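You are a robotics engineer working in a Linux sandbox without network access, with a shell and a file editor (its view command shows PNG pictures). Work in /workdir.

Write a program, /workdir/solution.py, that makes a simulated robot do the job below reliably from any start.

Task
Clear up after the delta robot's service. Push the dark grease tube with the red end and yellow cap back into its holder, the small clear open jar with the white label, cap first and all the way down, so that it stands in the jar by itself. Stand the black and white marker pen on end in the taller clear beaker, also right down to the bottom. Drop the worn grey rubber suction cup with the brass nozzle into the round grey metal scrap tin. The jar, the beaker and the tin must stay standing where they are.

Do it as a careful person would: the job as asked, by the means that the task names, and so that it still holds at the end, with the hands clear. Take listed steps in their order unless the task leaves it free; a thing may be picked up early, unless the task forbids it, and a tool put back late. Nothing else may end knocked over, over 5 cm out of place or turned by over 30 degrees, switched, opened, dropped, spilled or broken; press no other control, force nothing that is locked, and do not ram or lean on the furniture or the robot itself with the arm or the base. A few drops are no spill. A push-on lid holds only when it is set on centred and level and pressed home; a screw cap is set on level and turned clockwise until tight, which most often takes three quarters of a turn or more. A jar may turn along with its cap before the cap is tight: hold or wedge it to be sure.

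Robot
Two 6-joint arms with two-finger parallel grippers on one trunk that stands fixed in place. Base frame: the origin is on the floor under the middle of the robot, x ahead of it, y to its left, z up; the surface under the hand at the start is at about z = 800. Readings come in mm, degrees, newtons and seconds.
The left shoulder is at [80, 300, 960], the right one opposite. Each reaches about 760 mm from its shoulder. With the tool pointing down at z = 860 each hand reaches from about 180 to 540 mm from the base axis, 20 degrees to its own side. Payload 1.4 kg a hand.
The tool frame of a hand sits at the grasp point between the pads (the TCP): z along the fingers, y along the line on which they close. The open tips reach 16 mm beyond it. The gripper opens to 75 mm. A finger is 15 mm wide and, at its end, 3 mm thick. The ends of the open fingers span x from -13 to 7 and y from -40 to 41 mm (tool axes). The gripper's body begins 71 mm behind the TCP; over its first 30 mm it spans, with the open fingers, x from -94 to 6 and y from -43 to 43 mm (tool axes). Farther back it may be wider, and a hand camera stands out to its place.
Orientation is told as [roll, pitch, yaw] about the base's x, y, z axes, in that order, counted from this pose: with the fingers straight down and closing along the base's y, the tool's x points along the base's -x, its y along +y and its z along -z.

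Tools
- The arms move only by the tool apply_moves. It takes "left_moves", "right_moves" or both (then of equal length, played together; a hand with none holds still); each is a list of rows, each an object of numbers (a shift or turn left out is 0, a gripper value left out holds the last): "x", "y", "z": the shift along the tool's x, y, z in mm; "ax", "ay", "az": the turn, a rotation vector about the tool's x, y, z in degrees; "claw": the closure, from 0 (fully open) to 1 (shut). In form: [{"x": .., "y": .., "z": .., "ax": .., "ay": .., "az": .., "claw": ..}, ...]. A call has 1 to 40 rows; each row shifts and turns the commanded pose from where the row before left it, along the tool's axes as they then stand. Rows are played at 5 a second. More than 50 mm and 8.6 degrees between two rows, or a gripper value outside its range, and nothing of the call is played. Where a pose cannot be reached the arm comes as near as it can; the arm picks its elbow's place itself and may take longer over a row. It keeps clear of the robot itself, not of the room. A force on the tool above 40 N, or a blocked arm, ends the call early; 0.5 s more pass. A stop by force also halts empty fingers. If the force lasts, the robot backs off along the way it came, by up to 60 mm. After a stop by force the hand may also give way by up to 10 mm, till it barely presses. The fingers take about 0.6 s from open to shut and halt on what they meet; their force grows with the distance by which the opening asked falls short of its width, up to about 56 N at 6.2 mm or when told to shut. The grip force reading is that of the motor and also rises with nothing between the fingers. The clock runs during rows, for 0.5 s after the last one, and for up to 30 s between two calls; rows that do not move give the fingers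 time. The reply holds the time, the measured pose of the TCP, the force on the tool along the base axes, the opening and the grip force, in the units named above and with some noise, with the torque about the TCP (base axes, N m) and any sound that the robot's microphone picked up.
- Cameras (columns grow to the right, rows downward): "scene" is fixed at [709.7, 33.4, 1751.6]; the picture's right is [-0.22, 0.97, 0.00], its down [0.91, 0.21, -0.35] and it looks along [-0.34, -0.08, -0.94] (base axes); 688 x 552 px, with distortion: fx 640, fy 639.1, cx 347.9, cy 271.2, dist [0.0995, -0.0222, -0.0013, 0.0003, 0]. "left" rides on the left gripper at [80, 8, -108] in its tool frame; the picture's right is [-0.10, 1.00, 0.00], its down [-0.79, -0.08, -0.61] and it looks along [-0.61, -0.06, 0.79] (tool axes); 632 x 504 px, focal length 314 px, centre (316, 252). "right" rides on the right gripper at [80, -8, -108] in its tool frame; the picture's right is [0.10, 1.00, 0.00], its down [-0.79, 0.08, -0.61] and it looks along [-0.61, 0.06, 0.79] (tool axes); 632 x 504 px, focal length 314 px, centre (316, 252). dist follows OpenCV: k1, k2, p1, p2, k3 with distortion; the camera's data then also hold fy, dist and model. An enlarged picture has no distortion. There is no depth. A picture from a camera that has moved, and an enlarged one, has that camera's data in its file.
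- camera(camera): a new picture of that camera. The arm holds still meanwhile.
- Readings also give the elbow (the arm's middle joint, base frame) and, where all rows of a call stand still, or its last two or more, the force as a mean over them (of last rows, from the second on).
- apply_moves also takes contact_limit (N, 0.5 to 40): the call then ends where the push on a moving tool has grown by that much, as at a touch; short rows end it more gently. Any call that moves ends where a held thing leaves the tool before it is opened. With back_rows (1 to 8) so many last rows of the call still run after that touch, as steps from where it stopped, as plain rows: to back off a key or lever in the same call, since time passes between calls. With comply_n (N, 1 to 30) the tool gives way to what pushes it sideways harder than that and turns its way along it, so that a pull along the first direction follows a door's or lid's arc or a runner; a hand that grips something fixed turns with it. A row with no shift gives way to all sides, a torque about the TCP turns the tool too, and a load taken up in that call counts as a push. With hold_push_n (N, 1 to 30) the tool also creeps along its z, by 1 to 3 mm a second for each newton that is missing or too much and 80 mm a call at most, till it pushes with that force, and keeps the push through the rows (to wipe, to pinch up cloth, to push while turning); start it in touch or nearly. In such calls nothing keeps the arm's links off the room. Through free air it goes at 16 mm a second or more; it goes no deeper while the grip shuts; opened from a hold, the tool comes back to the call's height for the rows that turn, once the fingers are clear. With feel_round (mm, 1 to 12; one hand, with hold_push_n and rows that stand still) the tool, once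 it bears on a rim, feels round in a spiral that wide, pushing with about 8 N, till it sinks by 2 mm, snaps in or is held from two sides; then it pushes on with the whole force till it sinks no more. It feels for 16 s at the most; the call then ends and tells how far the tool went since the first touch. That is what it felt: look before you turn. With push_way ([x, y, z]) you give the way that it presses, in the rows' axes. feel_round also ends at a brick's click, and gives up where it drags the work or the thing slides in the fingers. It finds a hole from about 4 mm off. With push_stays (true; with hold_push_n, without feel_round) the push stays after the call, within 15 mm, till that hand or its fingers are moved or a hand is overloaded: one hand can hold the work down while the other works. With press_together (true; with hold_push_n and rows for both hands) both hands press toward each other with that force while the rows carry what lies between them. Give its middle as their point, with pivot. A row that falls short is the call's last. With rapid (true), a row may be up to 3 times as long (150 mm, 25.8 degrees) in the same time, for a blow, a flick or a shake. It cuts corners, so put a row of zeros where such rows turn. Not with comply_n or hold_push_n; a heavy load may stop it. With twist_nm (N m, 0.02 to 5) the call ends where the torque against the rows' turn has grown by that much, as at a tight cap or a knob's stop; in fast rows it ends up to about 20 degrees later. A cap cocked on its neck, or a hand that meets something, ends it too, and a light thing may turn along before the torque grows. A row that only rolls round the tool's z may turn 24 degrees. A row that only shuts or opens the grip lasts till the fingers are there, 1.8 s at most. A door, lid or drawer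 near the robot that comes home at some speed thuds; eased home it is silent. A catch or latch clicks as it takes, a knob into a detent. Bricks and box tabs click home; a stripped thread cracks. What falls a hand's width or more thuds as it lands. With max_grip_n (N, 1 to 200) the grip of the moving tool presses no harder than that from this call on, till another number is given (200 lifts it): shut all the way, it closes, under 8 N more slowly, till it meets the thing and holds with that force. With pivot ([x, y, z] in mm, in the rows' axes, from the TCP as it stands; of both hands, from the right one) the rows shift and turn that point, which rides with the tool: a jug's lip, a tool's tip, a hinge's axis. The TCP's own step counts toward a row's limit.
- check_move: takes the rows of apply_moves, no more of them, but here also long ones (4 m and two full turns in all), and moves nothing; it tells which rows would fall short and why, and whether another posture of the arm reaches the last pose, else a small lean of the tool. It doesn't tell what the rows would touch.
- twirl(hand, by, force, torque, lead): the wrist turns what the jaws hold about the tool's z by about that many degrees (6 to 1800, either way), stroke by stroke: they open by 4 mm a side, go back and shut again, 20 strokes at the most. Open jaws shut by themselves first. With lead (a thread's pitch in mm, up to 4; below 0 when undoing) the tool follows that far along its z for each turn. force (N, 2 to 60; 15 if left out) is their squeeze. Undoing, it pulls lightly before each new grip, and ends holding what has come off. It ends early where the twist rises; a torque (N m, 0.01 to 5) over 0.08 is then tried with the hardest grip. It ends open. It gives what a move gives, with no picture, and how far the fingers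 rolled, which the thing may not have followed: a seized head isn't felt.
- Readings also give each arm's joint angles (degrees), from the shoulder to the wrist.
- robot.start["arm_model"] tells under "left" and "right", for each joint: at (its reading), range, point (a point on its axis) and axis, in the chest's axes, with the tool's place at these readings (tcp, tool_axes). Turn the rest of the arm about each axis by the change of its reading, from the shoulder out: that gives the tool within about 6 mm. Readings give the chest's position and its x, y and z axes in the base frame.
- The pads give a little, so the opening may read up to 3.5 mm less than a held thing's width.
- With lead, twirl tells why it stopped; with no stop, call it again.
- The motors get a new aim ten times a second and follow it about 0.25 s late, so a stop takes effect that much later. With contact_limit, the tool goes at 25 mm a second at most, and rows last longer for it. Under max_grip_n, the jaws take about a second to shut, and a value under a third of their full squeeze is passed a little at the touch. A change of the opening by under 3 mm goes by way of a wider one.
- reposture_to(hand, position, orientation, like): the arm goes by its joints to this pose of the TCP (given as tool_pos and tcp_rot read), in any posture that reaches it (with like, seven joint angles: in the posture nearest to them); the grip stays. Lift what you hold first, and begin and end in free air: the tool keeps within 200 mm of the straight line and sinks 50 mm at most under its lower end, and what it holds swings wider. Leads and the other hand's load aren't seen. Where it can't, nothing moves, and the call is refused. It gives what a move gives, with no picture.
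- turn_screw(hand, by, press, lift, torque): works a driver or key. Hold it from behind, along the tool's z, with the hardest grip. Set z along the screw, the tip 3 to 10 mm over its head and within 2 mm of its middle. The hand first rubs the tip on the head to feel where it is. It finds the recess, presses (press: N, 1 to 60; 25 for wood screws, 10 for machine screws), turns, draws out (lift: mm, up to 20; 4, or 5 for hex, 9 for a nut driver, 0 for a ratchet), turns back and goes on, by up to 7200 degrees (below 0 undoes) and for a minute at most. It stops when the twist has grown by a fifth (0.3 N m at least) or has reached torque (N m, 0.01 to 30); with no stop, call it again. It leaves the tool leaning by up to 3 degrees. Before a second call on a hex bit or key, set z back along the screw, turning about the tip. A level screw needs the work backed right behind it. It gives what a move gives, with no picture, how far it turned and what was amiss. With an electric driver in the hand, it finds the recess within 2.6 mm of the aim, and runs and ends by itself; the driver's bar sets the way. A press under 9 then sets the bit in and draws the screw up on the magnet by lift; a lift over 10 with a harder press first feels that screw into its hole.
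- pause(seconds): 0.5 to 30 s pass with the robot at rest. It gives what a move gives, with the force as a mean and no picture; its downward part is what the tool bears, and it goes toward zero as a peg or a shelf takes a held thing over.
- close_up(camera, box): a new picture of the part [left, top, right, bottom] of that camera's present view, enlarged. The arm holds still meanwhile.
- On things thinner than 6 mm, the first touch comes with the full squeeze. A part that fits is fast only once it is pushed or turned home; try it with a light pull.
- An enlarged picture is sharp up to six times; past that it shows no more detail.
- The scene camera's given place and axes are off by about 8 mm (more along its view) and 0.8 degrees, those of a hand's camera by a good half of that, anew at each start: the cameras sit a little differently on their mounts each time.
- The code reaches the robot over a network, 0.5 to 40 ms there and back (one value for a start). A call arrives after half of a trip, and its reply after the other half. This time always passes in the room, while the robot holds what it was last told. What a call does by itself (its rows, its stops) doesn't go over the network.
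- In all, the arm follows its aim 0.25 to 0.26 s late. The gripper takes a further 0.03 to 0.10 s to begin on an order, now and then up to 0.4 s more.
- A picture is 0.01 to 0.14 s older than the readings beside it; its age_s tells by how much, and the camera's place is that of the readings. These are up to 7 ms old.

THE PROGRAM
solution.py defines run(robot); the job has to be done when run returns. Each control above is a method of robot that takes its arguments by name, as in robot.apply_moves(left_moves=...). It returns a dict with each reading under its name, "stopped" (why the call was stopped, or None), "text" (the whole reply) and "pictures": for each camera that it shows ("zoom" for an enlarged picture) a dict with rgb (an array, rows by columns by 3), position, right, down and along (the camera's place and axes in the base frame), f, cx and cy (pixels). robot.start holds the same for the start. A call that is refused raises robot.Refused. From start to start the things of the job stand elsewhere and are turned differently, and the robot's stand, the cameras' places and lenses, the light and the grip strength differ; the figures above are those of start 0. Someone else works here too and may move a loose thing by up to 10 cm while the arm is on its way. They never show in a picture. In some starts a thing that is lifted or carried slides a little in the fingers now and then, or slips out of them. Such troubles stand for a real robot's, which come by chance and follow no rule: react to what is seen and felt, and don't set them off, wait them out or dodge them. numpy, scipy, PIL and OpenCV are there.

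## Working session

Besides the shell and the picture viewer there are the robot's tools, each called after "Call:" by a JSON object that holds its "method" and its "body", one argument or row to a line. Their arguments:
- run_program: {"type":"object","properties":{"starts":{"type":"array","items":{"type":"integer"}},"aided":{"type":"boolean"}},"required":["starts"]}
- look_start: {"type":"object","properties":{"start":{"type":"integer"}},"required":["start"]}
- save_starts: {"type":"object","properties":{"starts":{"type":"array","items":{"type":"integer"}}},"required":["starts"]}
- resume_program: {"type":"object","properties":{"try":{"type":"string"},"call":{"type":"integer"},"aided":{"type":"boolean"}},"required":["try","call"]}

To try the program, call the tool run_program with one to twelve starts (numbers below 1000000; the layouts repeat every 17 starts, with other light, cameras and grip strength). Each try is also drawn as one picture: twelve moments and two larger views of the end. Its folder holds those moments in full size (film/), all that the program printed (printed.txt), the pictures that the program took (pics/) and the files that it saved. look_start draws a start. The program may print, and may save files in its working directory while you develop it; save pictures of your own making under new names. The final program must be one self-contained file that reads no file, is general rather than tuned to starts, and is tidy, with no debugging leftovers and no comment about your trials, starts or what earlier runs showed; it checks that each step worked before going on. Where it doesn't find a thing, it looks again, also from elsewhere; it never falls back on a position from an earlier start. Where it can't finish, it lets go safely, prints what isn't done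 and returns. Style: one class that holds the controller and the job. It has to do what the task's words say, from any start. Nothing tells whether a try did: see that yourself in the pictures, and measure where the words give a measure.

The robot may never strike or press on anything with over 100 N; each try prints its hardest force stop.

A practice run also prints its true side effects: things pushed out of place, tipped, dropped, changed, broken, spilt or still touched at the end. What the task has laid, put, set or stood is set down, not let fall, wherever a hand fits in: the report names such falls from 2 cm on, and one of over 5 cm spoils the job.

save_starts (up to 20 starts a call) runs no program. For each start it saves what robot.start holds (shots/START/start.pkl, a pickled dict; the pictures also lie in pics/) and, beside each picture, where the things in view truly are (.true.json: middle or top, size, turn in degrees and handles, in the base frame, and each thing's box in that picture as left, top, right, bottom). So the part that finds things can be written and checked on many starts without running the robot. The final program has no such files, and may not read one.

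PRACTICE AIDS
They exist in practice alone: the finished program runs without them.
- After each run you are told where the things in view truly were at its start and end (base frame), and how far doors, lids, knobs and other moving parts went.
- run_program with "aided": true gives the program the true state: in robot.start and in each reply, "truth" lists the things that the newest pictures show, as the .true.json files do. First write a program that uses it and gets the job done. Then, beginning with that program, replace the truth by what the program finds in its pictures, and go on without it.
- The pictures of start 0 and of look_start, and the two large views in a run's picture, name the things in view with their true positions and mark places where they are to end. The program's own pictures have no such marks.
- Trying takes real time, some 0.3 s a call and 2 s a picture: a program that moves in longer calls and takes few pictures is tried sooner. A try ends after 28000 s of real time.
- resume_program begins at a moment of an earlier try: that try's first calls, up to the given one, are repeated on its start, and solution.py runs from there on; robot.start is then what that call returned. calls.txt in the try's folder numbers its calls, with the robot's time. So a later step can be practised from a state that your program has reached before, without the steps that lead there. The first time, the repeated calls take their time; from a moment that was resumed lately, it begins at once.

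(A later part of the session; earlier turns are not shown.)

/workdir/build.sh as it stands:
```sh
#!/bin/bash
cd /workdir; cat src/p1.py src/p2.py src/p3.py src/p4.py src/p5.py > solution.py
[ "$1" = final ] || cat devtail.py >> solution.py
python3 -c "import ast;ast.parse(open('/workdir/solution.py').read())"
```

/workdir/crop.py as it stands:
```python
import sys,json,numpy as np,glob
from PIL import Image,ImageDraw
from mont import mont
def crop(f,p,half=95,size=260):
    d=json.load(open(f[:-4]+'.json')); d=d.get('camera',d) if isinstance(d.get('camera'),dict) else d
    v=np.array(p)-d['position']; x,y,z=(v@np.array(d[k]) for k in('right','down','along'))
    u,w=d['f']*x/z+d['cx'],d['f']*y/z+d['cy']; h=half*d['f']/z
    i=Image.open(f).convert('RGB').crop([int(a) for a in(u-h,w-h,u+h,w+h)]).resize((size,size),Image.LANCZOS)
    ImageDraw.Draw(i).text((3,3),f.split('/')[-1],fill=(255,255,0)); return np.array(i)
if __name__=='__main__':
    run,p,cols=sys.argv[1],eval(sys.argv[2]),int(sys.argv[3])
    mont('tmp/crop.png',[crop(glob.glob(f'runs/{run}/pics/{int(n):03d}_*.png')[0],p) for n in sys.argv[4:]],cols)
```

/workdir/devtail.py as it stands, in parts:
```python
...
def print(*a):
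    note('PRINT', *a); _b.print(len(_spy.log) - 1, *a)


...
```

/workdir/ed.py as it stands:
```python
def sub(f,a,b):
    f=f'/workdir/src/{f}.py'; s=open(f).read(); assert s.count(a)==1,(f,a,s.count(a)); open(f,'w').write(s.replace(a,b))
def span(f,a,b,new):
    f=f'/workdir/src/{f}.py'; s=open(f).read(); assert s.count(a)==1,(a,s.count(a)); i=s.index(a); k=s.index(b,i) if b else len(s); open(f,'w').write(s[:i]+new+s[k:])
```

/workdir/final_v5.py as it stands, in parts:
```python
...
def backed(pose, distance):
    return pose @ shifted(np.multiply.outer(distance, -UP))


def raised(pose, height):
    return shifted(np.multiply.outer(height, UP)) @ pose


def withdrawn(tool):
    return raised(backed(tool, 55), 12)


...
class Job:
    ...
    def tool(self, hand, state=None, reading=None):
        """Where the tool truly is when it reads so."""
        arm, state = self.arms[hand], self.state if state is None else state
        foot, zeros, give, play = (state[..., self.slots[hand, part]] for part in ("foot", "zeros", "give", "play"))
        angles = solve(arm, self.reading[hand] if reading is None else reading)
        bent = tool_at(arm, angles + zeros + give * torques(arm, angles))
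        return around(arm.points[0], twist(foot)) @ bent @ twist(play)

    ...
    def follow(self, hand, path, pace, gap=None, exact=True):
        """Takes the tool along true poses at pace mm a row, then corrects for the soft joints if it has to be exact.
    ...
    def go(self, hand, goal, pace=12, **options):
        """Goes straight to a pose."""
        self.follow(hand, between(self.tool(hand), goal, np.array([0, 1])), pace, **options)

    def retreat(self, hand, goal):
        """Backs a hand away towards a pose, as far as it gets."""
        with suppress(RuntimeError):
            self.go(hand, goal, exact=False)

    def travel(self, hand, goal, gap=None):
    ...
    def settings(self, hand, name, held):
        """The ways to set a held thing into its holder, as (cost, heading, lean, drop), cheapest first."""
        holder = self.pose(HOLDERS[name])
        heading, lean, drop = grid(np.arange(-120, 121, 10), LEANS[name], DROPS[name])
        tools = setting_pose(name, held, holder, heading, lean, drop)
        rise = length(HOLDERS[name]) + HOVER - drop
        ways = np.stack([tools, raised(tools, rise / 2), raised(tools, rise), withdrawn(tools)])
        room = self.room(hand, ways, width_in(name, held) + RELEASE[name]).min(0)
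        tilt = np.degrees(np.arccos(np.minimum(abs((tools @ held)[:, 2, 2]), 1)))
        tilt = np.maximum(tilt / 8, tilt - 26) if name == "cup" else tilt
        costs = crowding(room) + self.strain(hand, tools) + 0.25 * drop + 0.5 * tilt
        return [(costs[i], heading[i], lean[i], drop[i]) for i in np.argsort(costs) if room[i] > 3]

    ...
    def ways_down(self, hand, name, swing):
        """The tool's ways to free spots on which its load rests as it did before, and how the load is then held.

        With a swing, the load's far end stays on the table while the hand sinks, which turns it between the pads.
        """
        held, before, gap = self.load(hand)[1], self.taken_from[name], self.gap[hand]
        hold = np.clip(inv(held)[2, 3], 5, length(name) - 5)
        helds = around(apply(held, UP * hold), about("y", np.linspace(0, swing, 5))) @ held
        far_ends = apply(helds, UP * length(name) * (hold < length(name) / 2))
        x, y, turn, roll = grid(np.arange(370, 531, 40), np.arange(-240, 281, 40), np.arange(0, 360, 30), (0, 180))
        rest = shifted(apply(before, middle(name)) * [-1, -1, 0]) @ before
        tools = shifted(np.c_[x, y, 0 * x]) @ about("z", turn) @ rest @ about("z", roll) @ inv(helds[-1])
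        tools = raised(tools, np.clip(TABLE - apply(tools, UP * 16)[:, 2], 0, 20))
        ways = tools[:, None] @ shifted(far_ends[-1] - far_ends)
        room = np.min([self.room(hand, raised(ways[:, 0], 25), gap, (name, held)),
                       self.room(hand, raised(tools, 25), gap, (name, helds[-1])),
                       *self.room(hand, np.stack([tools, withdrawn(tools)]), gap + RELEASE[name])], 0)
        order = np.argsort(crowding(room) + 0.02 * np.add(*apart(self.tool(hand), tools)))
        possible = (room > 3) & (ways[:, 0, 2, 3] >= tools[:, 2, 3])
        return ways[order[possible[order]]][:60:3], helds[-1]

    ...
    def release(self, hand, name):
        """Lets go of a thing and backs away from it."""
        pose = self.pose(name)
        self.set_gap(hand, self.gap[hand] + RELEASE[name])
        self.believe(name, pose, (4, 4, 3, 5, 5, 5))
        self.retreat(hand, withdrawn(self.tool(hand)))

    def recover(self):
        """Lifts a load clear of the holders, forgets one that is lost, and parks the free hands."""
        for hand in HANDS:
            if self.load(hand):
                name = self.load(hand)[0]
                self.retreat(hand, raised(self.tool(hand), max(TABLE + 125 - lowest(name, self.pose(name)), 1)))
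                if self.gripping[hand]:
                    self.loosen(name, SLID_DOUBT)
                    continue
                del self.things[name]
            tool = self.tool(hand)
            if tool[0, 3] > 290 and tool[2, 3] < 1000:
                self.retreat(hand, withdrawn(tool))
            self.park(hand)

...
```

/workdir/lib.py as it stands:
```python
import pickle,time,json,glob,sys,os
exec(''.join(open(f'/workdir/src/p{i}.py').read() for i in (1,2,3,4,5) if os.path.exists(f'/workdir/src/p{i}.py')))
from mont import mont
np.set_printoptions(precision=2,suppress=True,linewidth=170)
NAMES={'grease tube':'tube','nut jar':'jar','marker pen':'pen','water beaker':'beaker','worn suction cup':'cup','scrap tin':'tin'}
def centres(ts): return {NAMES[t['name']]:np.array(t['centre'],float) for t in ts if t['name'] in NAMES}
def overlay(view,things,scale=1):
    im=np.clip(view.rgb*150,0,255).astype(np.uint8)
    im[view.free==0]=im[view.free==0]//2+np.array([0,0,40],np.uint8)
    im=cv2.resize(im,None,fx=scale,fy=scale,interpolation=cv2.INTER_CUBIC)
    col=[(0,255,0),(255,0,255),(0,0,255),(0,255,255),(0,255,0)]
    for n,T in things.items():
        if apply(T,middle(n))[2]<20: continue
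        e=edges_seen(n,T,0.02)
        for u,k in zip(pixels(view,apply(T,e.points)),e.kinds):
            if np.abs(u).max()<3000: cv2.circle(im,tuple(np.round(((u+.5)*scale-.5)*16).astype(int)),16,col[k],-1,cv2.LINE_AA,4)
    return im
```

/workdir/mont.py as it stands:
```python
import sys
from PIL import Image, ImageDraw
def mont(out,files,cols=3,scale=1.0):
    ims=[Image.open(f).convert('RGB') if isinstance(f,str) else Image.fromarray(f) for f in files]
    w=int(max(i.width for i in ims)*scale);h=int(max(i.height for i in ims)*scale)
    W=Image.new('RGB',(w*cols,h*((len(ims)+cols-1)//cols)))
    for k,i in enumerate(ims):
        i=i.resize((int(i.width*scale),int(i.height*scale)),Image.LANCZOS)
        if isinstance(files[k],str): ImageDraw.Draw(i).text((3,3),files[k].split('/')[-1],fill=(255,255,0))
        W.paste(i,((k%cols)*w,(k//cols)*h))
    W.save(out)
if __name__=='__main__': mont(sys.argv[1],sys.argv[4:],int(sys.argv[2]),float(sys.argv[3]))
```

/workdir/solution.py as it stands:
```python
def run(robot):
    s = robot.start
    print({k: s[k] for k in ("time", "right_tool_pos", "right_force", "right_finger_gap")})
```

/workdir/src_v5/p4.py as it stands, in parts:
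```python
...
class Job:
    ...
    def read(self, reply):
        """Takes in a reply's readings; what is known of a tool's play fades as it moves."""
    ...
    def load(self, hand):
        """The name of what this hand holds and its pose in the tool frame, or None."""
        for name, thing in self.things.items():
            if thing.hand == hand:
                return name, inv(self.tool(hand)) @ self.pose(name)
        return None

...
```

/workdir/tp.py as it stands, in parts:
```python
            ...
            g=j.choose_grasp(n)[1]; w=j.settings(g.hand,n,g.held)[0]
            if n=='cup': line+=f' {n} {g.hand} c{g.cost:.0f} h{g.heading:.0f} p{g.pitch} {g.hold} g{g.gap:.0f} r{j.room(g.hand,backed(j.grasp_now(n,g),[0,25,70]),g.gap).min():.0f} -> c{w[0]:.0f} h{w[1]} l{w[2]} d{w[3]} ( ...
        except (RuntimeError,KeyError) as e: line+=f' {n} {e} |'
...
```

Call:
{"method": "resume_program", "body": {
  "try": "036_start4091",
  "call": 105
}}

```text
start 4091: the program ran to its end; ended at 143 s after 0 calls; force stops 0; side effects: marker is still touched; picture: runs/038_start4091/film.png
truly, at the start (base frame, mm): grease tube middle [420.0, 250.0, 875.0], turned -90.0 degrees; nut jar middle [480.0, 120.0, 834.0], turned -90.0 degrees; worn suction cup middle [480.0, -153.0, 823.0], turned 41.0 degrees; scrap tin middle [647.0, 42.0, 830.0], turned -83.0 degrees; marker pen middle [370.0, -20.0, 809.0], turned -90.0 degrees; water beaker middle [598.0, -120.0, 850.0], turned -50.0 degrees; out key middle [530.0, -335.0, 867.0], slid to -0.0 (shut 0.0, open 4.0); down key middle [538.0, -242.0, 867.0], slid to -0.0 (shut 0.0, open 4.0); jog-left key middle [574.0, -292.0, 867.0], slid to -0.0 (shut 0.0, open 4.0); home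 key middle [538.0, -430.0, 867.0], slid to -0.0 (shut 0.0, open 4.0); up key middle [608.0, -242.0, 867.0], slid to -0.0 (shut 0.0, open 4.0); in key middle [616.0, -335.0, 867.0], slid to -0.0 (shut 0.0, open 4.0); cycle stop key middle [538.0, -485.0, 867.0], slid to -0.0 (shut 0.0, open 4.0); turn key middle [602.0, -430.0, 867.0], slid to -0.0 (shut 0.0, open 4.0); start key middle [602.0, -485.0, 867.0], slid to -0.0 (shut 0.0, open 4.0); reset key middle [538.0, -540.0, 867.0], slid to -0.0 (shut 0.0, open 4.0)
truly, at the end (base frame, mm): grease tube middle [482.0, 120.0, 879.0], turned -19.0 degrees; nut jar middle [480.0, 120.0, 834.0], turned -90.0 degrees; worn suction cup middle [480.0, -153.0, 823.0], turned 41.0 degrees; scrap tin middle [647.0, 42.0, 830.0], turned -83.0 degrees; marker pen middle [602.0, -120.0, 872.0], turned -17.0 degrees; water beaker middle [598.0, -120.0, 850.0], turned -50.0 degrees; up key middle [608.0, -242.0, 867.0], slid to -0.0 (shut 0.0, open 4.0); down key middle [538.0, -242.0, 867.0], slid to -0.0 (shut 0.0, open 4.0); jog-left key middle [574.0, -292.0, 867.0], slid to -0.0 (shut 0.0, open 4.0); tile chip middle [626.0, 43.0, 809.0], turned -83.0 degrees; tile chip middle [647.0, 43.0, 809.0], turned -83.0 degrees; tile chip middle [669.0, 42.0, 809.0], turned -83.0 degrees; in key middle [616.0, -335.0, 867.0], slid to -0.0 (shut 0.0, open 4.0); out key middle [530.0, -335.0, 867.0], slid to -0.0 (shut 0.0, open 4.0); jog-right key middle [574.0, -378.0, 867.0], slid to -0.0 (shut 0.0, open 4.0); turn key middle [602.0, -430.0, 867.0], slid to -0.0 (shut 0.0, open 4.0)
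truly, parts that move: out key slides from 0 (shut) to 4 (open) mm: -0 at the start, -0 to -0 on the way, -0 at the end; down key slides from 0 (shut) to 4 (open) mm: -0 at the start, -0 to -0 on the way, -0 at the end; jog-left key slides from 0 (shut) to 4 (open) mm: -0 at the start, -0 to -0 on the way, -0 at the end; home key slides from 0 (shut) to 4 (open) mm: -0 at the start, -0 to -0 on the way, -0 at the end; up key slides from 0 (shut) to 4 (open) mm: -0 at the start, -0 to -0 on the way, -0 at the end; in key slides from 0 (shut) to 4 (open) mm: -0 at the start, -0 to -0 on the way, -0 at the end; cycle stop key slides from 0 (shut) to 4 (open) mm: -0 at the start, -0 to -0 on the way, -0 at the end; turn key slides from 0 (shut) to 4 (open) mm: -0 at the start, -0 to -0 on the way, -0 at the end
{'time': 143.4, 'right_tool_pos': [590.8, -119.4, 924.3], 'right_force': [-1.7, -1.2, 4.3], 'right_finger_gap': 15.9}
```

Call:
{"method": "resume_program", "body": {
  "try": "036_start4091",
  "call": 106
}}

```text
start 4091: the program ran to its end; ended at 145 s after 0 calls; force stops 0; side effects: none; picture: runs/039_start4091/film.png
truly, at the start (base frame, mm): grease tube middle [420.0, 250.0, 875.0], turned -90.0 degrees; nut jar middle [480.0, 120.0, 834.0], turned -90.0 degrees; worn suction cup middle [480.0, -153.0, 823.0], turned 41.0 degrees; scrap tin middle [647.0, 42.0, 830.0], turned -83.0 degrees; marker pen middle [370.0, -20.0, 809.0], turned -90.0 degrees; water beaker middle [598.0, -120.0, 850.0], turned -50.0 degrees; out key middle [530.0, -335.0, 867.0], slid to -0.0 (shut 0.0, open 4.0); down key middle [538.0, -242.0, 867.0], slid to -0.0 (shut 0.0, open 4.0); jog-left key middle [574.0, -292.0, 867.0], slid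 to -0.0 (shut 0.0, open 4.0); home key middle [538.0, -430.0, 867.0], slid to -0.0 (shut 0.0, open 4.0); up key middle [608.0, -242.0, 867.0], slid to -0.0 (shut 0.0, open 4.0); in key middle [616.0, -335.0, 867.0], slid to -0.0 (shut 0.0, open 4.0); cycle stop key middle [538.0, -485.0, 867.0], slid to -0.0 (shut 0.0, open 4.0); turn key middle [602.0, -430.0, 867.0], slid to -0.0 (shut 0.0, open 4.0); start key middle [602.0, -485.0, 867.0], slid to -0.0 (shut 0.0, open 4.0); reset key middle [538.0, -540.0, 867.0], slid to -0.0 (shut 0.0, open 4.0)
truly, at the end (base frame, mm): grease tube middle [482.0, 120.0, 879.0], turned -19.0 degrees; nut jar middle [480.0, 120.0, 834.0], turned -90.0 degrees; worn suction cup middle [480.0, -153.0, 823.0], turned 41.0 degrees; scrap tin middle [647.0, 42.0, 830.0], turned -83.0 degrees; marker pen middle [604.0, -121.0, 871.0], turned -14.0 degrees; water beaker middle [598.0, -120.0, 850.0], turned -50.0 degrees; up key middle [608.0, -242.0, 867.0], slid to -0.0 (shut 0.0, open 4.0); down key middle [538.0, -242.0, 867.0], slid to -0.0 (shut 0.0, open 4.0); jog-left key middle [574.0, -292.0, 867.0], slid to -0.0 (shut 0.0, open 4.0); tile chip middle [626.0, 43.0, 809.0], turned -83.0 degrees; tile chip middle [647.0, 43.0, 809.0], turned -83.0 degrees; tile chip middle [669.0, 42.0, 809.0], turned -83.0 degrees; in key middle [616.0, -335.0, 867.0], slid to -0.0 (shut 0.0, open 4.0); out key middle [530.0, -335.0, 867.0], slid to -0.0 (shut 0.0, open 4.0); jog-right key middle [574.0, -378.0, 867.0], slid to -0.0 (shut 0.0, open 4.0); turn key middle [602.0, -430.0, 867.0], slid to -0.0 (shut 0.0, open 4.0)
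truly, parts that move: out key slides from 0 (shut) to 4 (open) mm: -0 at the start, -0 to -0 on the way, -0 at the end; down key slides from 0 (shut) to 4 (open) mm: -0 at the start, -0 to -0 on the way, -0 at the end; jog-left key slides from 0 (shut) to 4 (open) mm: -0 at the start, -0 to -0 on the way, -0 at the end; home key slides from 0 (shut) to 4 (open) mm: -0 at the start, -0 to -0 on the way, -0 at the end; up key slides from 0 (shut) to 4 (open) mm: -0 at the start, -0 to -0 on the way, -0 at the end; in key slides from 0 (shut) to 4 (open) mm: -0 at the start, -0 to -0 on the way, -0 at the end; cycle stop key slides from 0 (shut) to 4 (open) mm: -0 at the start, -0 to -0 on the way, -0 at the end; turn key slides from 0 (shut) to 4 (open) mm: -0 at the start, -0 to -0 on the way, -0 at the end
{'time': 145.0, 'right_tool_pos': [590.4, -119.0, 922.3], 'right_force': [-2.8, -0.7, 2.0], 'right_finger_gap': 40.0}
```

Call:
{"method": "resume_program", "body": {
  "try": "036_start4091",
  "call": 107
}}

```text
start 4091: the program ran to its end; ended at 147 s after 0 calls; force stops 0; side effects: none; picture: runs/040_start4091/film.png
truly, at the start (base frame, mm): grease tube middle [420.0, 250.0, 875.0], turned -90.0 degrees; nut jar middle [480.0, 120.0, 834.0], turned -90.0 degrees; worn suction cup middle [480.0, -153.0, 823.0], turned 41.0 degrees; scrap tin middle [647.0, 42.0, 830.0], turned -83.0 degrees; marker pen middle [370.0, -20.0, 809.0], turned -90.0 degrees; water beaker middle [598.0, -120.0, 850.0], turned -50.0 degrees; out key middle [530.0, -335.0, 867.0], slid to -0.0 (shut 0.0, open 4.0); down key middle [538.0, -242.0, 867.0], slid to -0.0 (shut 0.0, open 4.0); jog-left key middle [574.0, -292.0, 867.0], slid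 to -0.0 (shut 0.0, open 4.0); home key middle [538.0, -430.0, 867.0], slid to -0.0 (shut 0.0, open 4.0); up key middle [608.0, -242.0, 867.0], slid to -0.0 (shut 0.0, open 4.0); in key middle [616.0, -335.0, 867.0], slid to -0.0 (shut 0.0, open 4.0); cycle stop key middle [538.0, -485.0, 867.0], slid to -0.0 (shut 0.0, open 4.0); turn key middle [602.0, -430.0, 867.0], slid to -0.0 (shut 0.0, open 4.0); start key middle [602.0, -485.0, 867.0], slid to -0.0 (shut 0.0, open 4.0); reset key middle [538.0, -540.0, 867.0], slid to -0.0 (shut 0.0, open 4.0)
truly, at the end (base frame, mm): grease tube middle [482.0, 120.0, 879.0], turned -19.0 degrees; nut jar middle [480.0, 120.0, 834.0], turned -90.0 degrees; worn suction cup middle [480.0, -153.0, 823.0], turned 41.0 degrees; scrap tin middle [647.0, 42.0, 830.0], turned -83.0 degrees; marker pen middle [602.0, -120.0, 872.0], turned 161.0 degrees; water beaker middle [592.0, -118.0, 850.0], turned -49.0 degrees; down key middle [538.0, -242.0, 867.0], slid to -0.0 (shut 0.0, open 4.0); up key middle [608.0, -242.0, 867.0], slid to -0.0 (shut 0.0, open 4.0); jog-left key middle [574.0, -292.0, 867.0], slid to -0.0 (shut 0.0, open 4.0); tile chip middle [626.0, 43.0, 809.0], turned -83.0 degrees; tile chip middle [647.0, 43.0, 809.0], turned -83.0 degrees; tile chip middle [669.0, 42.0, 809.0], turned -83.0 degrees; out key middle [530.0, -335.0, 867.0], slid to -0.0 (shut 0.0, open 4.0); in key middle [616.0, -335.0, 867.0], slid to -0.0 (shut 0.0, open 4.0); jog-right key middle [574.0, -378.0, 867.0], slid to -0.0 (shut 0.0, open 4.0); home key middle [538.0, -430.0, 867.0], slid to -0.0 (shut 0.0, open 4.0)
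truly, parts that move: out key slides from 0 (shut) to 4 (open) mm: -0 at the start, -0 to -0 on the way, -0 at the end; down key slides from 0 (shut) to 4 (open) mm: -0 at the start, -0 to -0 on the way, -0 at the end; jog-left key slides from 0 (shut) to 4 (open) mm: -0 at the start, -0 to -0 on the way, -0 at the end; home key slides from 0 (shut) to 4 (open) mm: -0 at the start, -0 to -0 on the way, -0 at the end; up key slides from 0 (shut) to 4 (open) mm: -0 at the start, -0 to -0 on the way, -0 at the end; in key slides from 0 (shut) to 4 (open) mm: -0 at the start, -0 to -0 on the way, -0 at the end; cycle stop key slides from 0 (shut) to 4 (open) mm: -0 at the start, -0 to -0 on the way, -0 at the end; turn key slides from 0 (shut) to 4 (open) mm: -0 at the start, -0 to -0 on the way, -0 at the end
{'time': 146.9, 'right_tool_pos': [536.6, -110.0, 919.2], 'right_force': [3.8, 1.4, -1.2], 'right_finger_gap': 40.0}
```

```bash
cd /workdir && ls runs/039_start4091/pics runs/039_start4091/film; grep -A4 "RELEASE pen" runs/034_start3224/notes.txt | cut -c1-160;  grep -A4 "RELEASE pen" runs/034_start3216/notes.txt | cut -c1-160
```

```text
runs/039_start4091/film:
00_141s.png
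01_141s.png
02_141s.png
03_141s.png
04_141s.png
05_141s.png
06_145s.png
07_145s.png
08_145s.png
09_145s.png
10_145s.png
11_145s.png
RELEASE pen err [ 0.7 -6.9 -0.5] tilt 0/89 truth [596.0, -120.0, 872.0] holder err [ 0.3 -5.8 -0.2] tilt 0/0
#96 move right 4 rows t 127.2 pos [ 585.5 -119.4  925.6] F [ 1.8  1.1 -0.3] gap 40.0 0.1  
#97 move right 7 rows t 129.1 pos [ 532.8 -110.5  928.4] F [ 2.4  1.5 -1.8] gap 40.0 0.1  
     reached right off [ 9.5 -0.2  1.8 -0.2  0.8 -1. ] lead [-7.5  0.5 -1.7  0.3 -0.7  0.8]
#98 move right 18 rows t 133.4 pos [ 256.  -278.6 1026.6] F [0.2 0.8 1.2] gap 75.1 0.2  
RELEASE pen err [ 7.3 -0.2 -1. ] tilt 6/85 truth [482.0, -95.0, 872.0] holder err [ 4.   3.2 -0.2] tilt 0/0
#102 move right 4 rows t 156.0 pos [ 483.3 -100.5  914.5] F [0.9 1.  2.6] gap 40.0 0.0  
#103 move right 7 rows t 157.9 pos [ 434.5 -127.5  920.3] F [ 2.8  0.6 -2.6] gap 40.0 0.1  
     reached right off [ 7.2  0.5 -0.5  0.1  0.9  0.2] lead [-2.6 -0.5 -0.5 -0.1 -0.4  0.3]
#104 move right 14 rows t 161.3 pos [ 254.7 -278.8 1013.3] F [ 1.3  4.8 -5. ] gap 75.2 0.0  ls: cannot access 'runs/039_start4091/pics': No such file or directory
```

```bash
cd /workdir && cp final_v5.py solution.py && (OMP_NUM_THREADS=1 OPENBLAS_NUM_THREADS=1 python3 tp.py $(seq 0 16) > tmp/plan_old.txt 2>&1) ; python3 - <<'E'
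from ed import *
sub('p4','''def withdrawn(tool):
    return raised(backed(tool, 55), 12)
''','''def way_off(tool):
    """The poses by which the tool leaves a thing: up first, since a soft arm dips as it turns back."""
    return raised(tool, 25), raised(backed(tool, 55), 28)
''')
sub('p5','''    def retreat(self, hand, goal):
        """Backs a hand away towards a pose, as far as it gets."""
        with suppress(RuntimeError):
            self.go(hand, goal, exact=False)
''','''    def retreat(self, hand, *poses):
        """Backs a hand away through these poses, as far as it gets."""
        with suppress(RuntimeError):
            self.follow(hand, np.stack([self.tool(hand), *poses]), pace=12, exact=False)
''')
sub('p5','raised(tools, rise), withdrawn(tools)])','raised(tools, rise), way_off(tools)[1]])')
sub('p5','np.stack([tools, withdrawn(tools)])','np.stack([tools, *way_off(tools)])')
sub('p5','self.retreat(hand, withdrawn(self.tool(hand)))','self.retreat(hand, *way_off(self.tool(hand)))')
sub('p5','self.retreat(hand, withdrawn(tool))','self.retreat(hand, *way_off(tool))')
E
grep -n withdrawn src/*.py; sed -i "s/if n=='cup': line+=/line+=/" tp.py; ./build.sh; awk 'NR>=60 && NR<=115' runs/036_start4089/calls.txt | awk '{printf "%s:%s:%s ",$1,$2,substr($4,1,3)}'; echo; ls runs/036_start4089/pics | grep png | awk -F_ '$1>68' | tr '\n' ' ' | sed 's/.png//g'
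```

```text
60:113.6:app 61:113.6:cam 62:115.2:app 63:115.2:cam 64:117.4:app 65:118.4:app 66:118.4:cam 67:121.0:app 68:127.2:app 69:127.2:cam 70:130.2:clo 71:136.5:app 72:136.5:cam 73:137.2:cam 74:139.4:app 75:140.3:app 76:141.3:app 77:142.2:app 78:142.2:cam 79:144.3:app 80:145.2:app 81:146.2:app 82:146.2:cam 83:148.7:app 84:150.5:app 85:152.0:app 86:152.0:cam 87:152.1:cam 88:152.1:cam 89:162.9:app 90:164.1:app 91:164.1:cam 92:164.1:cam 93:164.2:cam 94:168.5:app 95:169.8:app 96:169.8:cam 97:169.9:cam 98:169.9:cam 99:174.2:app 100:175.1:app 101:176.0:app 102:176.9:app 103:177.0:cam 104:177.0:cam 105:177.1:cam 106:182.7:app 107:183.6:app 108:184.5:app 109:185.5:app 110:186.8:app 111:188.3:app 112:190.2:app 113:194.1:app 114:194.1:cam 115:194.6:clo 
069_scene 070_zoom 071_scene 074_right 076_right 079_right 083_scene 084_zoom 087_right 088_right 093_right 098_right 103_right 104_left 105_scene 109_right 110_left 111_scene 114_right 115_left 116_scene 121_right 122_left 123_scene 133_scene 134_zoom 135_scene 137_right 138_right 143_right 146_right 150_right 151_left 152_scene 154_right 155_left 156_scene 162_right 163_left 164_scene 169_right 170_left 171_scene 176_scene 177_zoom 178_scene 179_zoom 180_scene 181_zoom 182_scene 183_zoom 
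```

```bash
cd /workdir && python3 crop.py 036_start4089 "(515,-52,870)" 5 105 111 116 123 133 104 110 115 122 151; (OMP_NUM_THREADS=1 OPENBLAS_NUM_THREADS=1 python3 tp.py $(seq 0 16) > tmp/plan_new.txt 2>&1); diff <(sed 's/([0-9]*s)//g' tmp/plan_old.txt | sed 's/.*| cup/cup/; s/^[0-9]*: cup/cup/') <(sed 's/([0-9]*s)//g' tmp/plan_new.txt | sed 's/.*| cup/cup/') | head -20; sed 's/([0-9]*s)//g; s/ g[0-9]* / /g; s/| cup.*//' tmp/plan_new.txt
```

```text
2c2
< cup right c15 h315 p40 30 g74 r18 -> c21 h40 l-70 d60  |
---
> cup right c15 h315 p40 30 g74 r18 -> c17 h40 l-70 d46  |
6c6
< cup right c14 h15 p45 30 g74 r18 -> c16 h10 l-70 d46  |
---
> cup right c14 h15 p40 30 g74 r18 -> c16 h20 l-70 d46  |
11c11
< cup right c15 h345 p40 30 g74 r18 -> c16 h10 l-70 d46  |
---
> cup right c15 h345 p40 30 g74 r18 -> c15 h20 l-70 d46  |
0: tube left c11 h-90 p40 105 r13 -> c1 h-30 l0 d0  | pen right c13 h90 p-10 117 r13 -> c1 h20 l0 d0  
1: tube left c11 h-90 p40 105 r13 -> c0 h-30 l0 d0  | pen right c13 h270 p-10 18 r13 -> c1 h20 l0 d0  
2: tube left c11 h-90 p40 105 r13 -> c0 h-30 l0 d0  | pen right c13 h270 p-10 18 r13 -> c1 h30 l0 d0  
3: tube left c11 h-90 p40 105 r13 -> c0 h-30 l0 d0  | pen right c14 h270 p-10 18 r13 -> c1 h30 l0 d0  
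4: tube left c11 h-90 p40 105 r13 -> c0 h-30 l0 d0  | pen right c13 h270 p-10 18 r13 -> c1 h30 l0 d0  
5: tube left c11 h-90 p40 105 r13 -> c0 h-30 l0 d0  | pen right c14 h270 p-10 18 r13 -> c1 h30 l0 d0  
6: tube left c11 h-90 p40 105 r13 -> c0 h-30 l0 d0  | pen right c14 h270 p-10 18 r13 -> c1 h30 l0 d0  
7: tube right c14 h90 p60 105 r14 -> c1 h40 l0 d0  | pen right c13 h90 p0 117 r13 -> c5 h0 l0 d0  
8: tube right c14 h90 p60 105 r14 -> c1 h50 l0 d0  | pen right c13 h90 p0 117 r13 -> c4 h20 l0 d0  
9: tube left c11 h-90 p40 105 r13 -> c0 h-30 l0 d0  | pen right c14 h270 p-10 18 r13 -> c1 h30 l0 d0  
10: tube left c11 h-90 p40 105 r13 -> c0 h-30 l0 d0  | pen right c14 h270 p-10 18 r13 -> c1 h30 l0 d0  
11: tube right c14 h90 p60 105 r14 -> c1 h50 l0 d0  | pen right c13 h90 p0 117 r13 -> c5 h-10 l0 d0  
12: tube left c11 h-90 p40 105 r13 -> c0 h-30 l0 d0  | pen right c14 h270 p-10 18 r13 -> c1 h30 l0 d0  
13: tube left c12 h-90 p40 105 r13 -> c1 h-30 l0 d0  | pen right c13 h270 p-10 18 r13 -> c1 h30 l0 d0  
14: tube left c11 h-90 p40 105 r13 -> c0 h-30 l0 d0  | pen right c13 h270 p-10 18 r13 -> c1 h30 l0 d0  
15: tube right c14 h90 p60 105 r14 -> c1 h50 l0 d0  | pen right c13 h90 p0 117 r13 -> c4 h50 l0 d0  
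16: tube left c11 h-90 p40 105 r13 -> c0 h-30 l0 d0  | pen right c14 h270 p-10 18 r13 -> c1 h30 l0 d0  
```

View /workdir/tmp/crop.png

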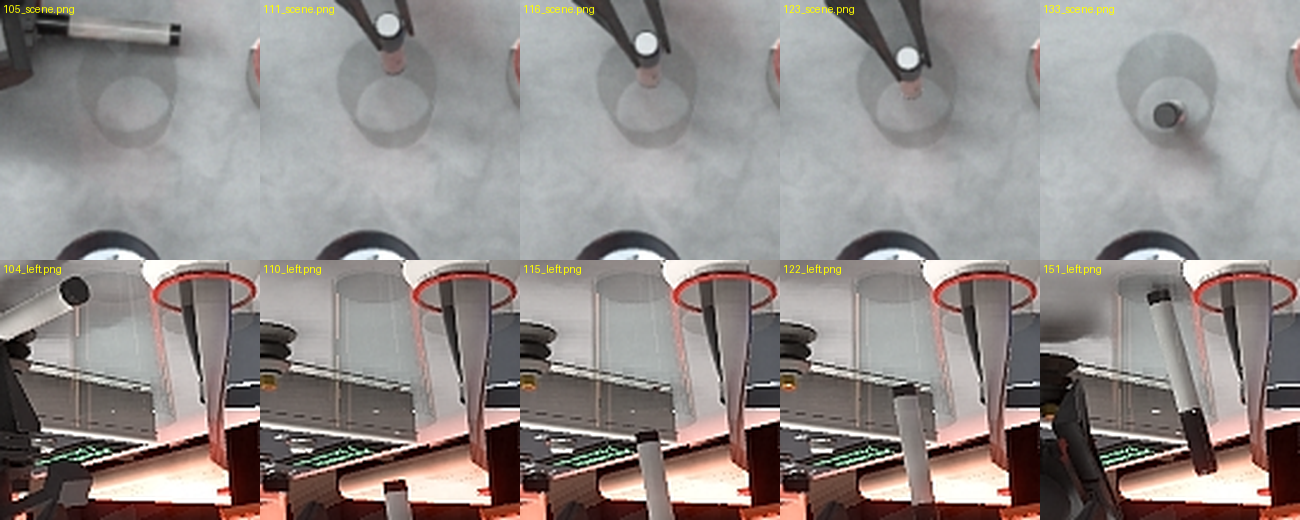

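Call:
{"method": "run_program", "body": {
  "starts": [3237,3238,3241,3245],
  "aided": true
}}

```text
start 3237: the program ran to its end; ended at 228 s after 155 calls; force stops 0; side effects: none; picture: runs/041_start3237/film.png
truly, at the start (base frame, mm): grease tube middle [420.0, 250.0, 875.0], turned -90.0 degrees; nut jar middle [480.0, 120.0, 834.0], turned -90.0 degrees; worn suction cup middle [519.0, -153.0, 823.0], turned 87.0 degrees; scrap tin middle [592.0, 58.0, 830.0], turned 105.0 degrees; marker pen middle [370.0, -20.0, 809.0], turned -90.0 degrees; water beaker middle [609.0, -103.0, 850.0], turned 22.0 degrees; out key middle [530.0, -335.0, 867.0], slid to -0.0 (shut 0.0, open 4.0); down key middle [538.0, -242.0, 867.0], slid to -0.0 (shut 0.0, open 4.0); jog-left key middle [574.0, -292.0, 867.0], slid to -0.0 (shut 0.0, open 4.0); home key middle [538.0, -430.0, 867.0], slid to -0.0 (shut 0.0, open 4.0); jog-right key middle [574.0, -378.0, 867.0], slid to -0.0 (shut 0.0, open 4.0); up key middle [608.0, -242.0, 867.0], slid to -0.0 (shut 0.0, open 4.0); in key middle [616.0, -335.0, 867.0], slid to -0.0 (shut 0.0, open 4.0); cycle stop key middle [538.0, -485.0, 867.0], slid to -0.0 (shut 0.0, open 4.0); turn key middle [602.0, -430.0, 867.0], slid to -0.0 (shut 0.0, open 4.0); start key middle [602.0, -485.0, 867.0], slid to -0.0 (shut 0.0, open 4.0)
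truly, at the end (base frame, mm): grease tube middle [485.0, 123.0, 879.0], turned -130.0 degrees; nut jar middle [480.0, 120.0, 834.0], turned -90.0 degrees; worn suction cup middle [603.0, 65.0, 838.0], turned -179.0 degrees; scrap tin middle [592.0, 58.0, 830.0], turned 105.0 degrees; marker pen middle [610.0, -100.0, 871.0], turned 51.0 degrees; water beaker middle [609.0, -103.0, 850.0], turned 22.0 degrees; out key middle [530.0, -335.0, 867.0], slid to -0.0 (shut 0.0, open 4.0); down key middle [538.0, -242.0, 867.0], slid to -0.0 (shut 0.0, open 4.0); jog-left key middle [574.0, -292.0, 867.0], slid to -0.0 (shut 0.0, open 4.0); home key middle [538.0, -430.0, 867.0], slid to -0.0 (shut 0.0, open 4.0); jog-right key middle [574.0, -378.0, 867.0], slid to -0.0 (shut 0.0, open 4.0); cycle stop key middle [538.0, -485.0, 867.0], slid to -0.0 (shut 0.0, open 4.0); up key middle [608.0, -242.0, 867.0], slid to -0.0 (shut 0.0, open 4.0); spray bottle trigger middle [514.0, 566.0, 1025.0], turned to -0.0 degrees (shut 0.0, open 20.0); in key middle [616.0, -335.0, 867.0], slid to -0.0 (shut 0.0, open 4.0); sample tile middle [590.0, 235.0, 809.0], turned -89.0 degrees
truly, parts that move: out key slides from 0 (shut) to 4 (open) mm: -0 at the start, -0 to -0 on the way, -0 at the end; down key slides from 0 (shut) to 4 (open) mm: -0 at the start, -0 to -0 on the way, -0 at the end; jog-left key slides from 0 (shut) to 4 (open) mm: -0 at the start, -0 to -0 on the way, -0 at the end; home key slides from 0 (shut) to 4 (open) mm: -0 at the start, -0 to -0 on the way, -0 at the end; jog-right key slides from 0 (shut) to 4 (open) mm: -0 at the start, -0 to -0 on the way, -0 at the end; up key slides from 0 (shut) to 4 (open) mm: -0 at the start, -0 to -0 on the way, -0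 at the end; in key slides from 0 (shut) to 4 (open) mm: -0 at the start, -0 to -0 on the way, -0 at the end; cycle stop key slides from 0 (shut) to 4 (open) mm: -0 at the start, -0 to -0 on the way, -0 at the end
65 TROUBLE the pen is no longer where it was
calls 156 cpu 71

start 3238: the program ran to its end; ended at 197 s after 143 calls; force stops 0; side effects: none; picture: runs/041_start3238/film.png
truly, at the start (base frame, mm): grease tube middle [420.0, 250.0, 875.0], turned -90.0 degrees; nut jar middle [480.0, 120.0, 834.0], turned -90.0 degrees; worn suction cup middle [478.0, -81.0, 823.0], turned 115.0 degrees; scrap tin middle [579.0, 2.0, 830.0], turned -174.0 degrees; marker pen middle [370.0, -20.0, 809.0], turned -90.0 degrees; water beaker middle [577.0, -124.0, 850.0], turned -123.0 degrees; out key middle [530.0, -335.0, 867.0], slid to -0.0 (shut 0.0, open 4.0); down key middle [538.0, -242.0, 867.0], slid to -0.0 (shut 0.0, open 4.0); jog-left key middle [574.0, -292.0, 867.0], slid to -0.0 (shut 0.0, open 4.0); up key middle [608.0, -242.0, 867.0], slid to -0.0 (shut 0.0, open 4.0); in key middle [616.0, -335.0, 867.0], slid to -0.0 (shut 0.0, open 4.0); cycle stop key middle [538.0, -485.0, 867.0], slid to -0.0 (shut 0.0, open 4.0); start key middle [602.0, -485.0, 867.0], slid to -0.0 (shut 0.0, open 4.0); sample tile middle [590.0, 235.0, 809.0], turned -89.0 degrees; blue tile tray middle [590.0, 235.0, 815.0], turned -88.0 degrees; red reject tray middle [590.0, 400.0, 815.0], turned -93.0 degrees
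truly, at the end (base frame, mm): grease tube middle [483.0, 123.0, 879.0], turned -140.0 degrees; nut jar middle [480.0, 120.0, 834.0], turned -90.0 degrees; worn suction cup middle [597.0, 4.0, 836.0], turned 137.0 degrees; scrap tin middle [579.0, 2.0, 830.0], turned -174.0 degrees; marker pen middle [580.0, -122.0, 871.0], turned 16.0 degrees; water beaker middle [577.0, -124.0, 850.0], turned -123.0 degrees; out key middle [530.0, -335.0, 867.0], slid to -0.0 (shut 0.0, open 4.0); down key middle [538.0, -242.0, 867.0], slid to -0.0 (shut 0.0, open 4.0); jog-left key middle [574.0, -292.0, 867.0], slid to -0.0 (shut 0.0, open 4.0); home key middle [538.0, -430.0, 867.0], slid to -0.0 (shut 0.0, open 4.0); jog-right key middle [574.0, -378.0, 867.0], slid to -0.0 (shut 0.0, open 4.0); cycle stop key middle [538.0, -485.0, 867.0], slid to -0.0 (shut 0.0, open 4.0); spray bottle trigger middle [514.0, 566.0, 1025.0], turned to -0.0 degrees (shut 0.0, open 20.0); sample tile middle [590.0, 235.0, 809.0], turned -89.0 degrees; up key middle [608.0, -242.0, 867.0], slid to -0.0 (shut 0.0, open 4.0); blue tile tray middle [590.0, 235.0, 815.0], turned -88.0 degrees
truly, parts that move: out key slides from 0 (shut) to 4 (open) mm: -0 at the start, -0 to -0 on the way, -0 at the end; down key slides from 0 (shut) to 4 (open) mm: -0 at the start, -0 to -0 on the way, -0 at the end; jog-left key slides from 0 (shut) to 4 (open) mm: -0 at the start, -0 to -0 on the way, -0 at the end; up key slides from 0 (shut) to 4 (open) mm: -0 at the start, -0 to -0 on the way, -0 at the end; in key slides from 0 (shut) to 4 (open) mm: -0 at the start, -0 to -0 on the way, -0 at the end; cycle stop key slides from 0 (shut) to 4 (open) mm: -0 at the start, -0 to -0 on the way, -0 at the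 end; start key slides from 0 (shut) to 4 (open) mm: -0 at the start, -0 to -0 on the way, -0 at the end; speed dial turns from 0 (shut) to 90 (open) degrees: 90 at the start, 90 to 90 on the way, 90 at the end
calls 144 cpu 66

start 3241: the program ran to its end; ended at 209 s after 154 calls; force stops 0; side effects: none; picture: runs/041_start3241/film.png
truly, at the start (base frame, mm): grease tube middle [420.0, 250.0, 875.0], turned -90.0 degrees; nut jar middle [480.0, 120.0, 834.0], turned -90.0 degrees; worn suction cup middle [480.0, -153.0, 823.0], turned 41.0 degrees; scrap tin middle [647.0, 42.0, 830.0], turned -83.0 degrees; marker pen middle [370.0, -20.0, 809.0], turned -90.0 degrees; water beaker middle [598.0, -120.0, 850.0], turned -50.0 degrees; down key middle [538.0, -242.0, 867.0], slid to -0.0 (shut 0.0, open 4.0); jog-left key middle [574.0, -292.0, 867.0], slid to -0.0 (shut 0.0, open 4.0); home key middle [538.0, -430.0, 867.0], slid to -0.0 (shut 0.0, open 4.0); up key middle [608.0, -242.0, 867.0], slid to -0.0 (shut 0.0, open 4.0); in key middle [616.0, -335.0, 867.0], slid to -0.0 (shut 0.0, open 4.0); cycle stop key middle [538.0, -485.0, 867.0], slid to -0.0 (shut 0.0, open 4.0); turn key middle [602.0, -430.0, 867.0], slid to -0.0 (shut 0.0, open 4.0); start key middle [602.0, -485.0, 867.0], slid to -0.0 (shut 0.0, open 4.0); sample tile middle [590.0, 235.0, 809.0], turned -89.0 degrees; blue tile tray middle [590.0, 235.0, 815.0], turned -88.0 degrees
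truly, at the end (base frame, mm): grease tube middle [482.0, 126.0, 879.0], turned -142.0 degrees; nut jar middle [480.0, 120.0, 834.0], turned -90.0 degrees; worn suction cup middle [657.0, 38.0, 838.0], turned 91.0 degrees; scrap tin middle [647.0, 42.0, 830.0], turned -83.0 degrees; marker pen middle [607.0, -118.0, 871.0], turned -15.0 degrees; water beaker middle [598.0, -120.0, 850.0], turned -50.0 degrees; out key middle [530.0, -335.0, 867.0], slid to -0.0 (shut 0.0, open 4.0); down key middle [538.0, -242.0, 867.0], slid to -0.0 (shut 0.0, open 4.0); jog-left key middle [574.0, -292.0, 867.0], slid to -0.0 (shut 0.0, open 4.0); home key middle [538.0, -430.0, 867.0], slid to -0.0 (shut 0.0, open 4.0); jog-right key middle [574.0, -378.0, 867.0], slid to -0.0 (shut 0.0, open 4.0); cycle stop key middle [538.0, -485.0, 867.0], slid to -0.0 (shut 0.0, open 4.0); spray bottle trigger middle [514.0, 566.0, 1025.0], turned to -0.0 degrees (shut 0.0, open 20.0); up key middle [608.0, -242.0, 867.0], slid to -0.0 (shut 0.0, open 4.0); in key middle [616.0, -335.0, 867.0], slid to -0.0 (shut 0.0, open 4.0); sample tile middle [590.0, 235.0, 809.0], turned -89.0 degrees
truly, parts that move: down key slides from 0 (shut) to 4 (open) mm: -0 at the start, -0 to -0 on the way, -0 at the end; jog-left key slides from 0 (shut) to 4 (open) mm: -0 at the start, -0 to -0 on the way, -0 at the end; home key slides from 0 (shut) to 4 (open) mm: -0 at the start, -0 to -0 on the way, -0 at the end; up key slides from 0 (shut) to 4 (open) mm: -0 at the start, -0 to -0 on the way, -0 at the end; in key slides from 0 (shut) to 4 (open) mm: -0 at the start, -0 to -0 on the way, -0 at the end; cycle stop key slides from 0 (shut) to 4 (open) mm: -0 at the start, -0 to -0 on the way, -0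 at the end; turn key slides from 0 (shut) to 4 (open) mm: -0 at the start, -0 to -0 on the way, -0 at the end; start key slides from 0 (shut) to 4 (open) mm: -0 at the start, -0 to -0 on the way, -0 at the end
calls 155 cpu 62

start 3245: the program ran to its end; ended at 210 s after 157 calls; force stops 0; side effects: none; picture: runs/041_start3245/film.png
truly, at the start (base frame, mm): grease tube middle [420.0, 250.0, 875.0], turned -90.0 degrees; nut jar middle [480.0, 120.0, 834.0], turned -90.0 degrees; worn suction cup middle [546.0, -134.0, 823.0], turned -4.0 degrees; scrap tin middle [699.0, -31.0, 830.0], turned 68.0 degrees; marker pen middle [370.0, -20.0, 809.0], turned -90.0 degrees; water beaker middle [480.0, 4.0, 850.0], turned 67.0 degrees; out key middle [530.0, -335.0, 867.0], slid to -0.0 (shut 0.0, open 4.0); down key middle [538.0, -242.0, 867.0], slid to -0.0 (shut 0.0, open 4.0); jog-left key middle [574.0, -292.0, 867.0], slid to -0.0 (shut 0.0, open 4.0); home key middle [538.0, -430.0, 867.0], slid to -0.0 (shut 0.0, open 4.0); jog-right key middle [574.0, -378.0, 867.0], slid to -0.0 (shut 0.0, open 4.0); up key middle [608.0, -242.0, 867.0], slid to -0.0 (shut 0.0, open 4.0); in key middle [616.0, -335.0, 867.0], slid to -0.0 (shut 0.0, open 4.0); cycle stop key middle [538.0, -485.0, 867.0], slid to -0.0 (shut 0.0, open 4.0); turn key middle [602.0, -430.0, 867.0], slid to -0.0 (shut 0.0, open 4.0); start key middle [602.0, -485.0, 867.0], slid to -0.0 (shut 0.0, open 4.0)
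truly, at the end (base frame, mm): grease tube middle [482.0, 124.0, 879.0], turned -142.0 degrees; nut jar middle [480.0, 120.0, 834.0], turned -90.0 degrees; worn suction cup middle [710.0, -27.0, 838.0], turned 31.0 degrees; scrap tin middle [699.0, -31.0, 830.0], turned 68.0 degrees; marker pen middle [479.0, 8.0, 871.0], turned 36.0 degrees; water beaker middle [480.0, 4.0, 850.0], turned 67.0 degrees; out key middle [530.0, -335.0, 867.0], slid to -0.0 (shut 0.0, open 4.0); down key middle [538.0, -242.0, 867.0], slid to -0.0 (shut 0.0, open 4.0); jog-left key middle [574.0, -292.0, 867.0], slid to -0.0 (shut 0.0, open 4.0); home key middle [538.0, -430.0, 867.0], slid to -0.0 (shut 0.0, open 4.0); jog-right key middle [574.0, -378.0, 867.0], slid to -0.0 (shut 0.0, open 4.0); cycle stop key middle [538.0, -485.0, 867.0], slid to -0.0 (shut 0.0, open 4.0); up key middle [608.0, -242.0, 867.0], slid to -0.0 (shut 0.0, open 4.0); spray bottle trigger middle [514.0, 566.0, 1025.0], turned to -0.0 degrees (shut 0.0, open 20.0); in key middle [616.0, -335.0, 867.0], slid to -0.0 (shut 0.0, open 4.0); sample tile middle [590.0, 235.0, 809.0], turned -89.0 degrees
truly, parts that move: out key slides from 0 (shut) to 4 (open) mm: -0 at the start, -0 to -0 on the way, -0 at the end; down key slides from 0 (shut) to 4 (open) mm: -0 at the start, -0 to -0 on the way, -0 at the end; jog-left key slides from 0 (shut) to 4 (open) mm: -0 at the start, -0 to -0 on the way, -0 at the end; home key slides from 0 (shut) to 4 (open) mm: -0 at the start, -0 to -0 on the way, -0 at the end; jog-right key slides from 0 (shut) to 4 (open) mm: -0 at the start, -0 to -0 on the way, -0 at the end; up key slides from 0 (shut) to 4 (open) mm: -0 at the start, -0 to -0 on the way, -0 at the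 end; in key slides from 0 (shut) to 4 (open) mm: -0 at the start, -0 to -0 on the way, -0 at the end; cycle stop key slides from 0 (shut) to 4 (open) mm: -0 at the start, -0 to -0 on the way, -0 at the end
calls 158 cpu 66
```

```bash
cd /workdir && for r in runs/041_*; do python3 - $r <<'E'
import sys,re,pickle
r=sys.argv[1]; t=open(r+'/notes.txt').read(); L=pickle.load(open(r+'/log.pkl','rb'))
print(r[5:],*[f"{m[1]} rise {L[int(m[2])+1][2][m[3]+'_tool_pos'][2]-L[int(m[2])][2][m[3]+'_tool_pos'][2]:.0f} |" for m in re.finditer(r"RELEASE (\w+)[^\n]*\n#(\d+) move (\w+)",t)], 'swing fired', t.count('SWING tube True')+t.count('SWING pen True'))
E
done; ./build.sh final; awk 'length>120' solution.py; grep -n -i -E "truth|open\(|pickle|debug|trial" solution.py; python3 - <<'E'
import ast,re
s=open('/workdir/solution.py').read(); t=ast.parse(s)
names=[n.name for n in ast.walk(t) if isinstance(n,ast.FunctionDef)]+[x.id for n in t.body if isinstance(n,ast.Assign) for tg in n.targets for x in ast.walk(tg) if isinstance(x,ast.Name)]
print('unused:',[n for n in names if len(re.findall(r'\b'+n+r'\b',s))<2])
E
cp solution.py final_v6.py; cp -r src src_v6
```

```text
041_start3237 tube rise 45 | pen rise 14 | cup rise 33 | swing fired 0
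041_start3238 tube rise 44 | pen rise 13 | cup rise 45 | swing fired 0
041_start3241 tube rise 42 | pen rise 16 | cup rise 34 | swing fired 0
041_start3245 tube rise 52 | pen rise 21 | cup rise 34 | swing fired 0
unused: ['__init__']
```

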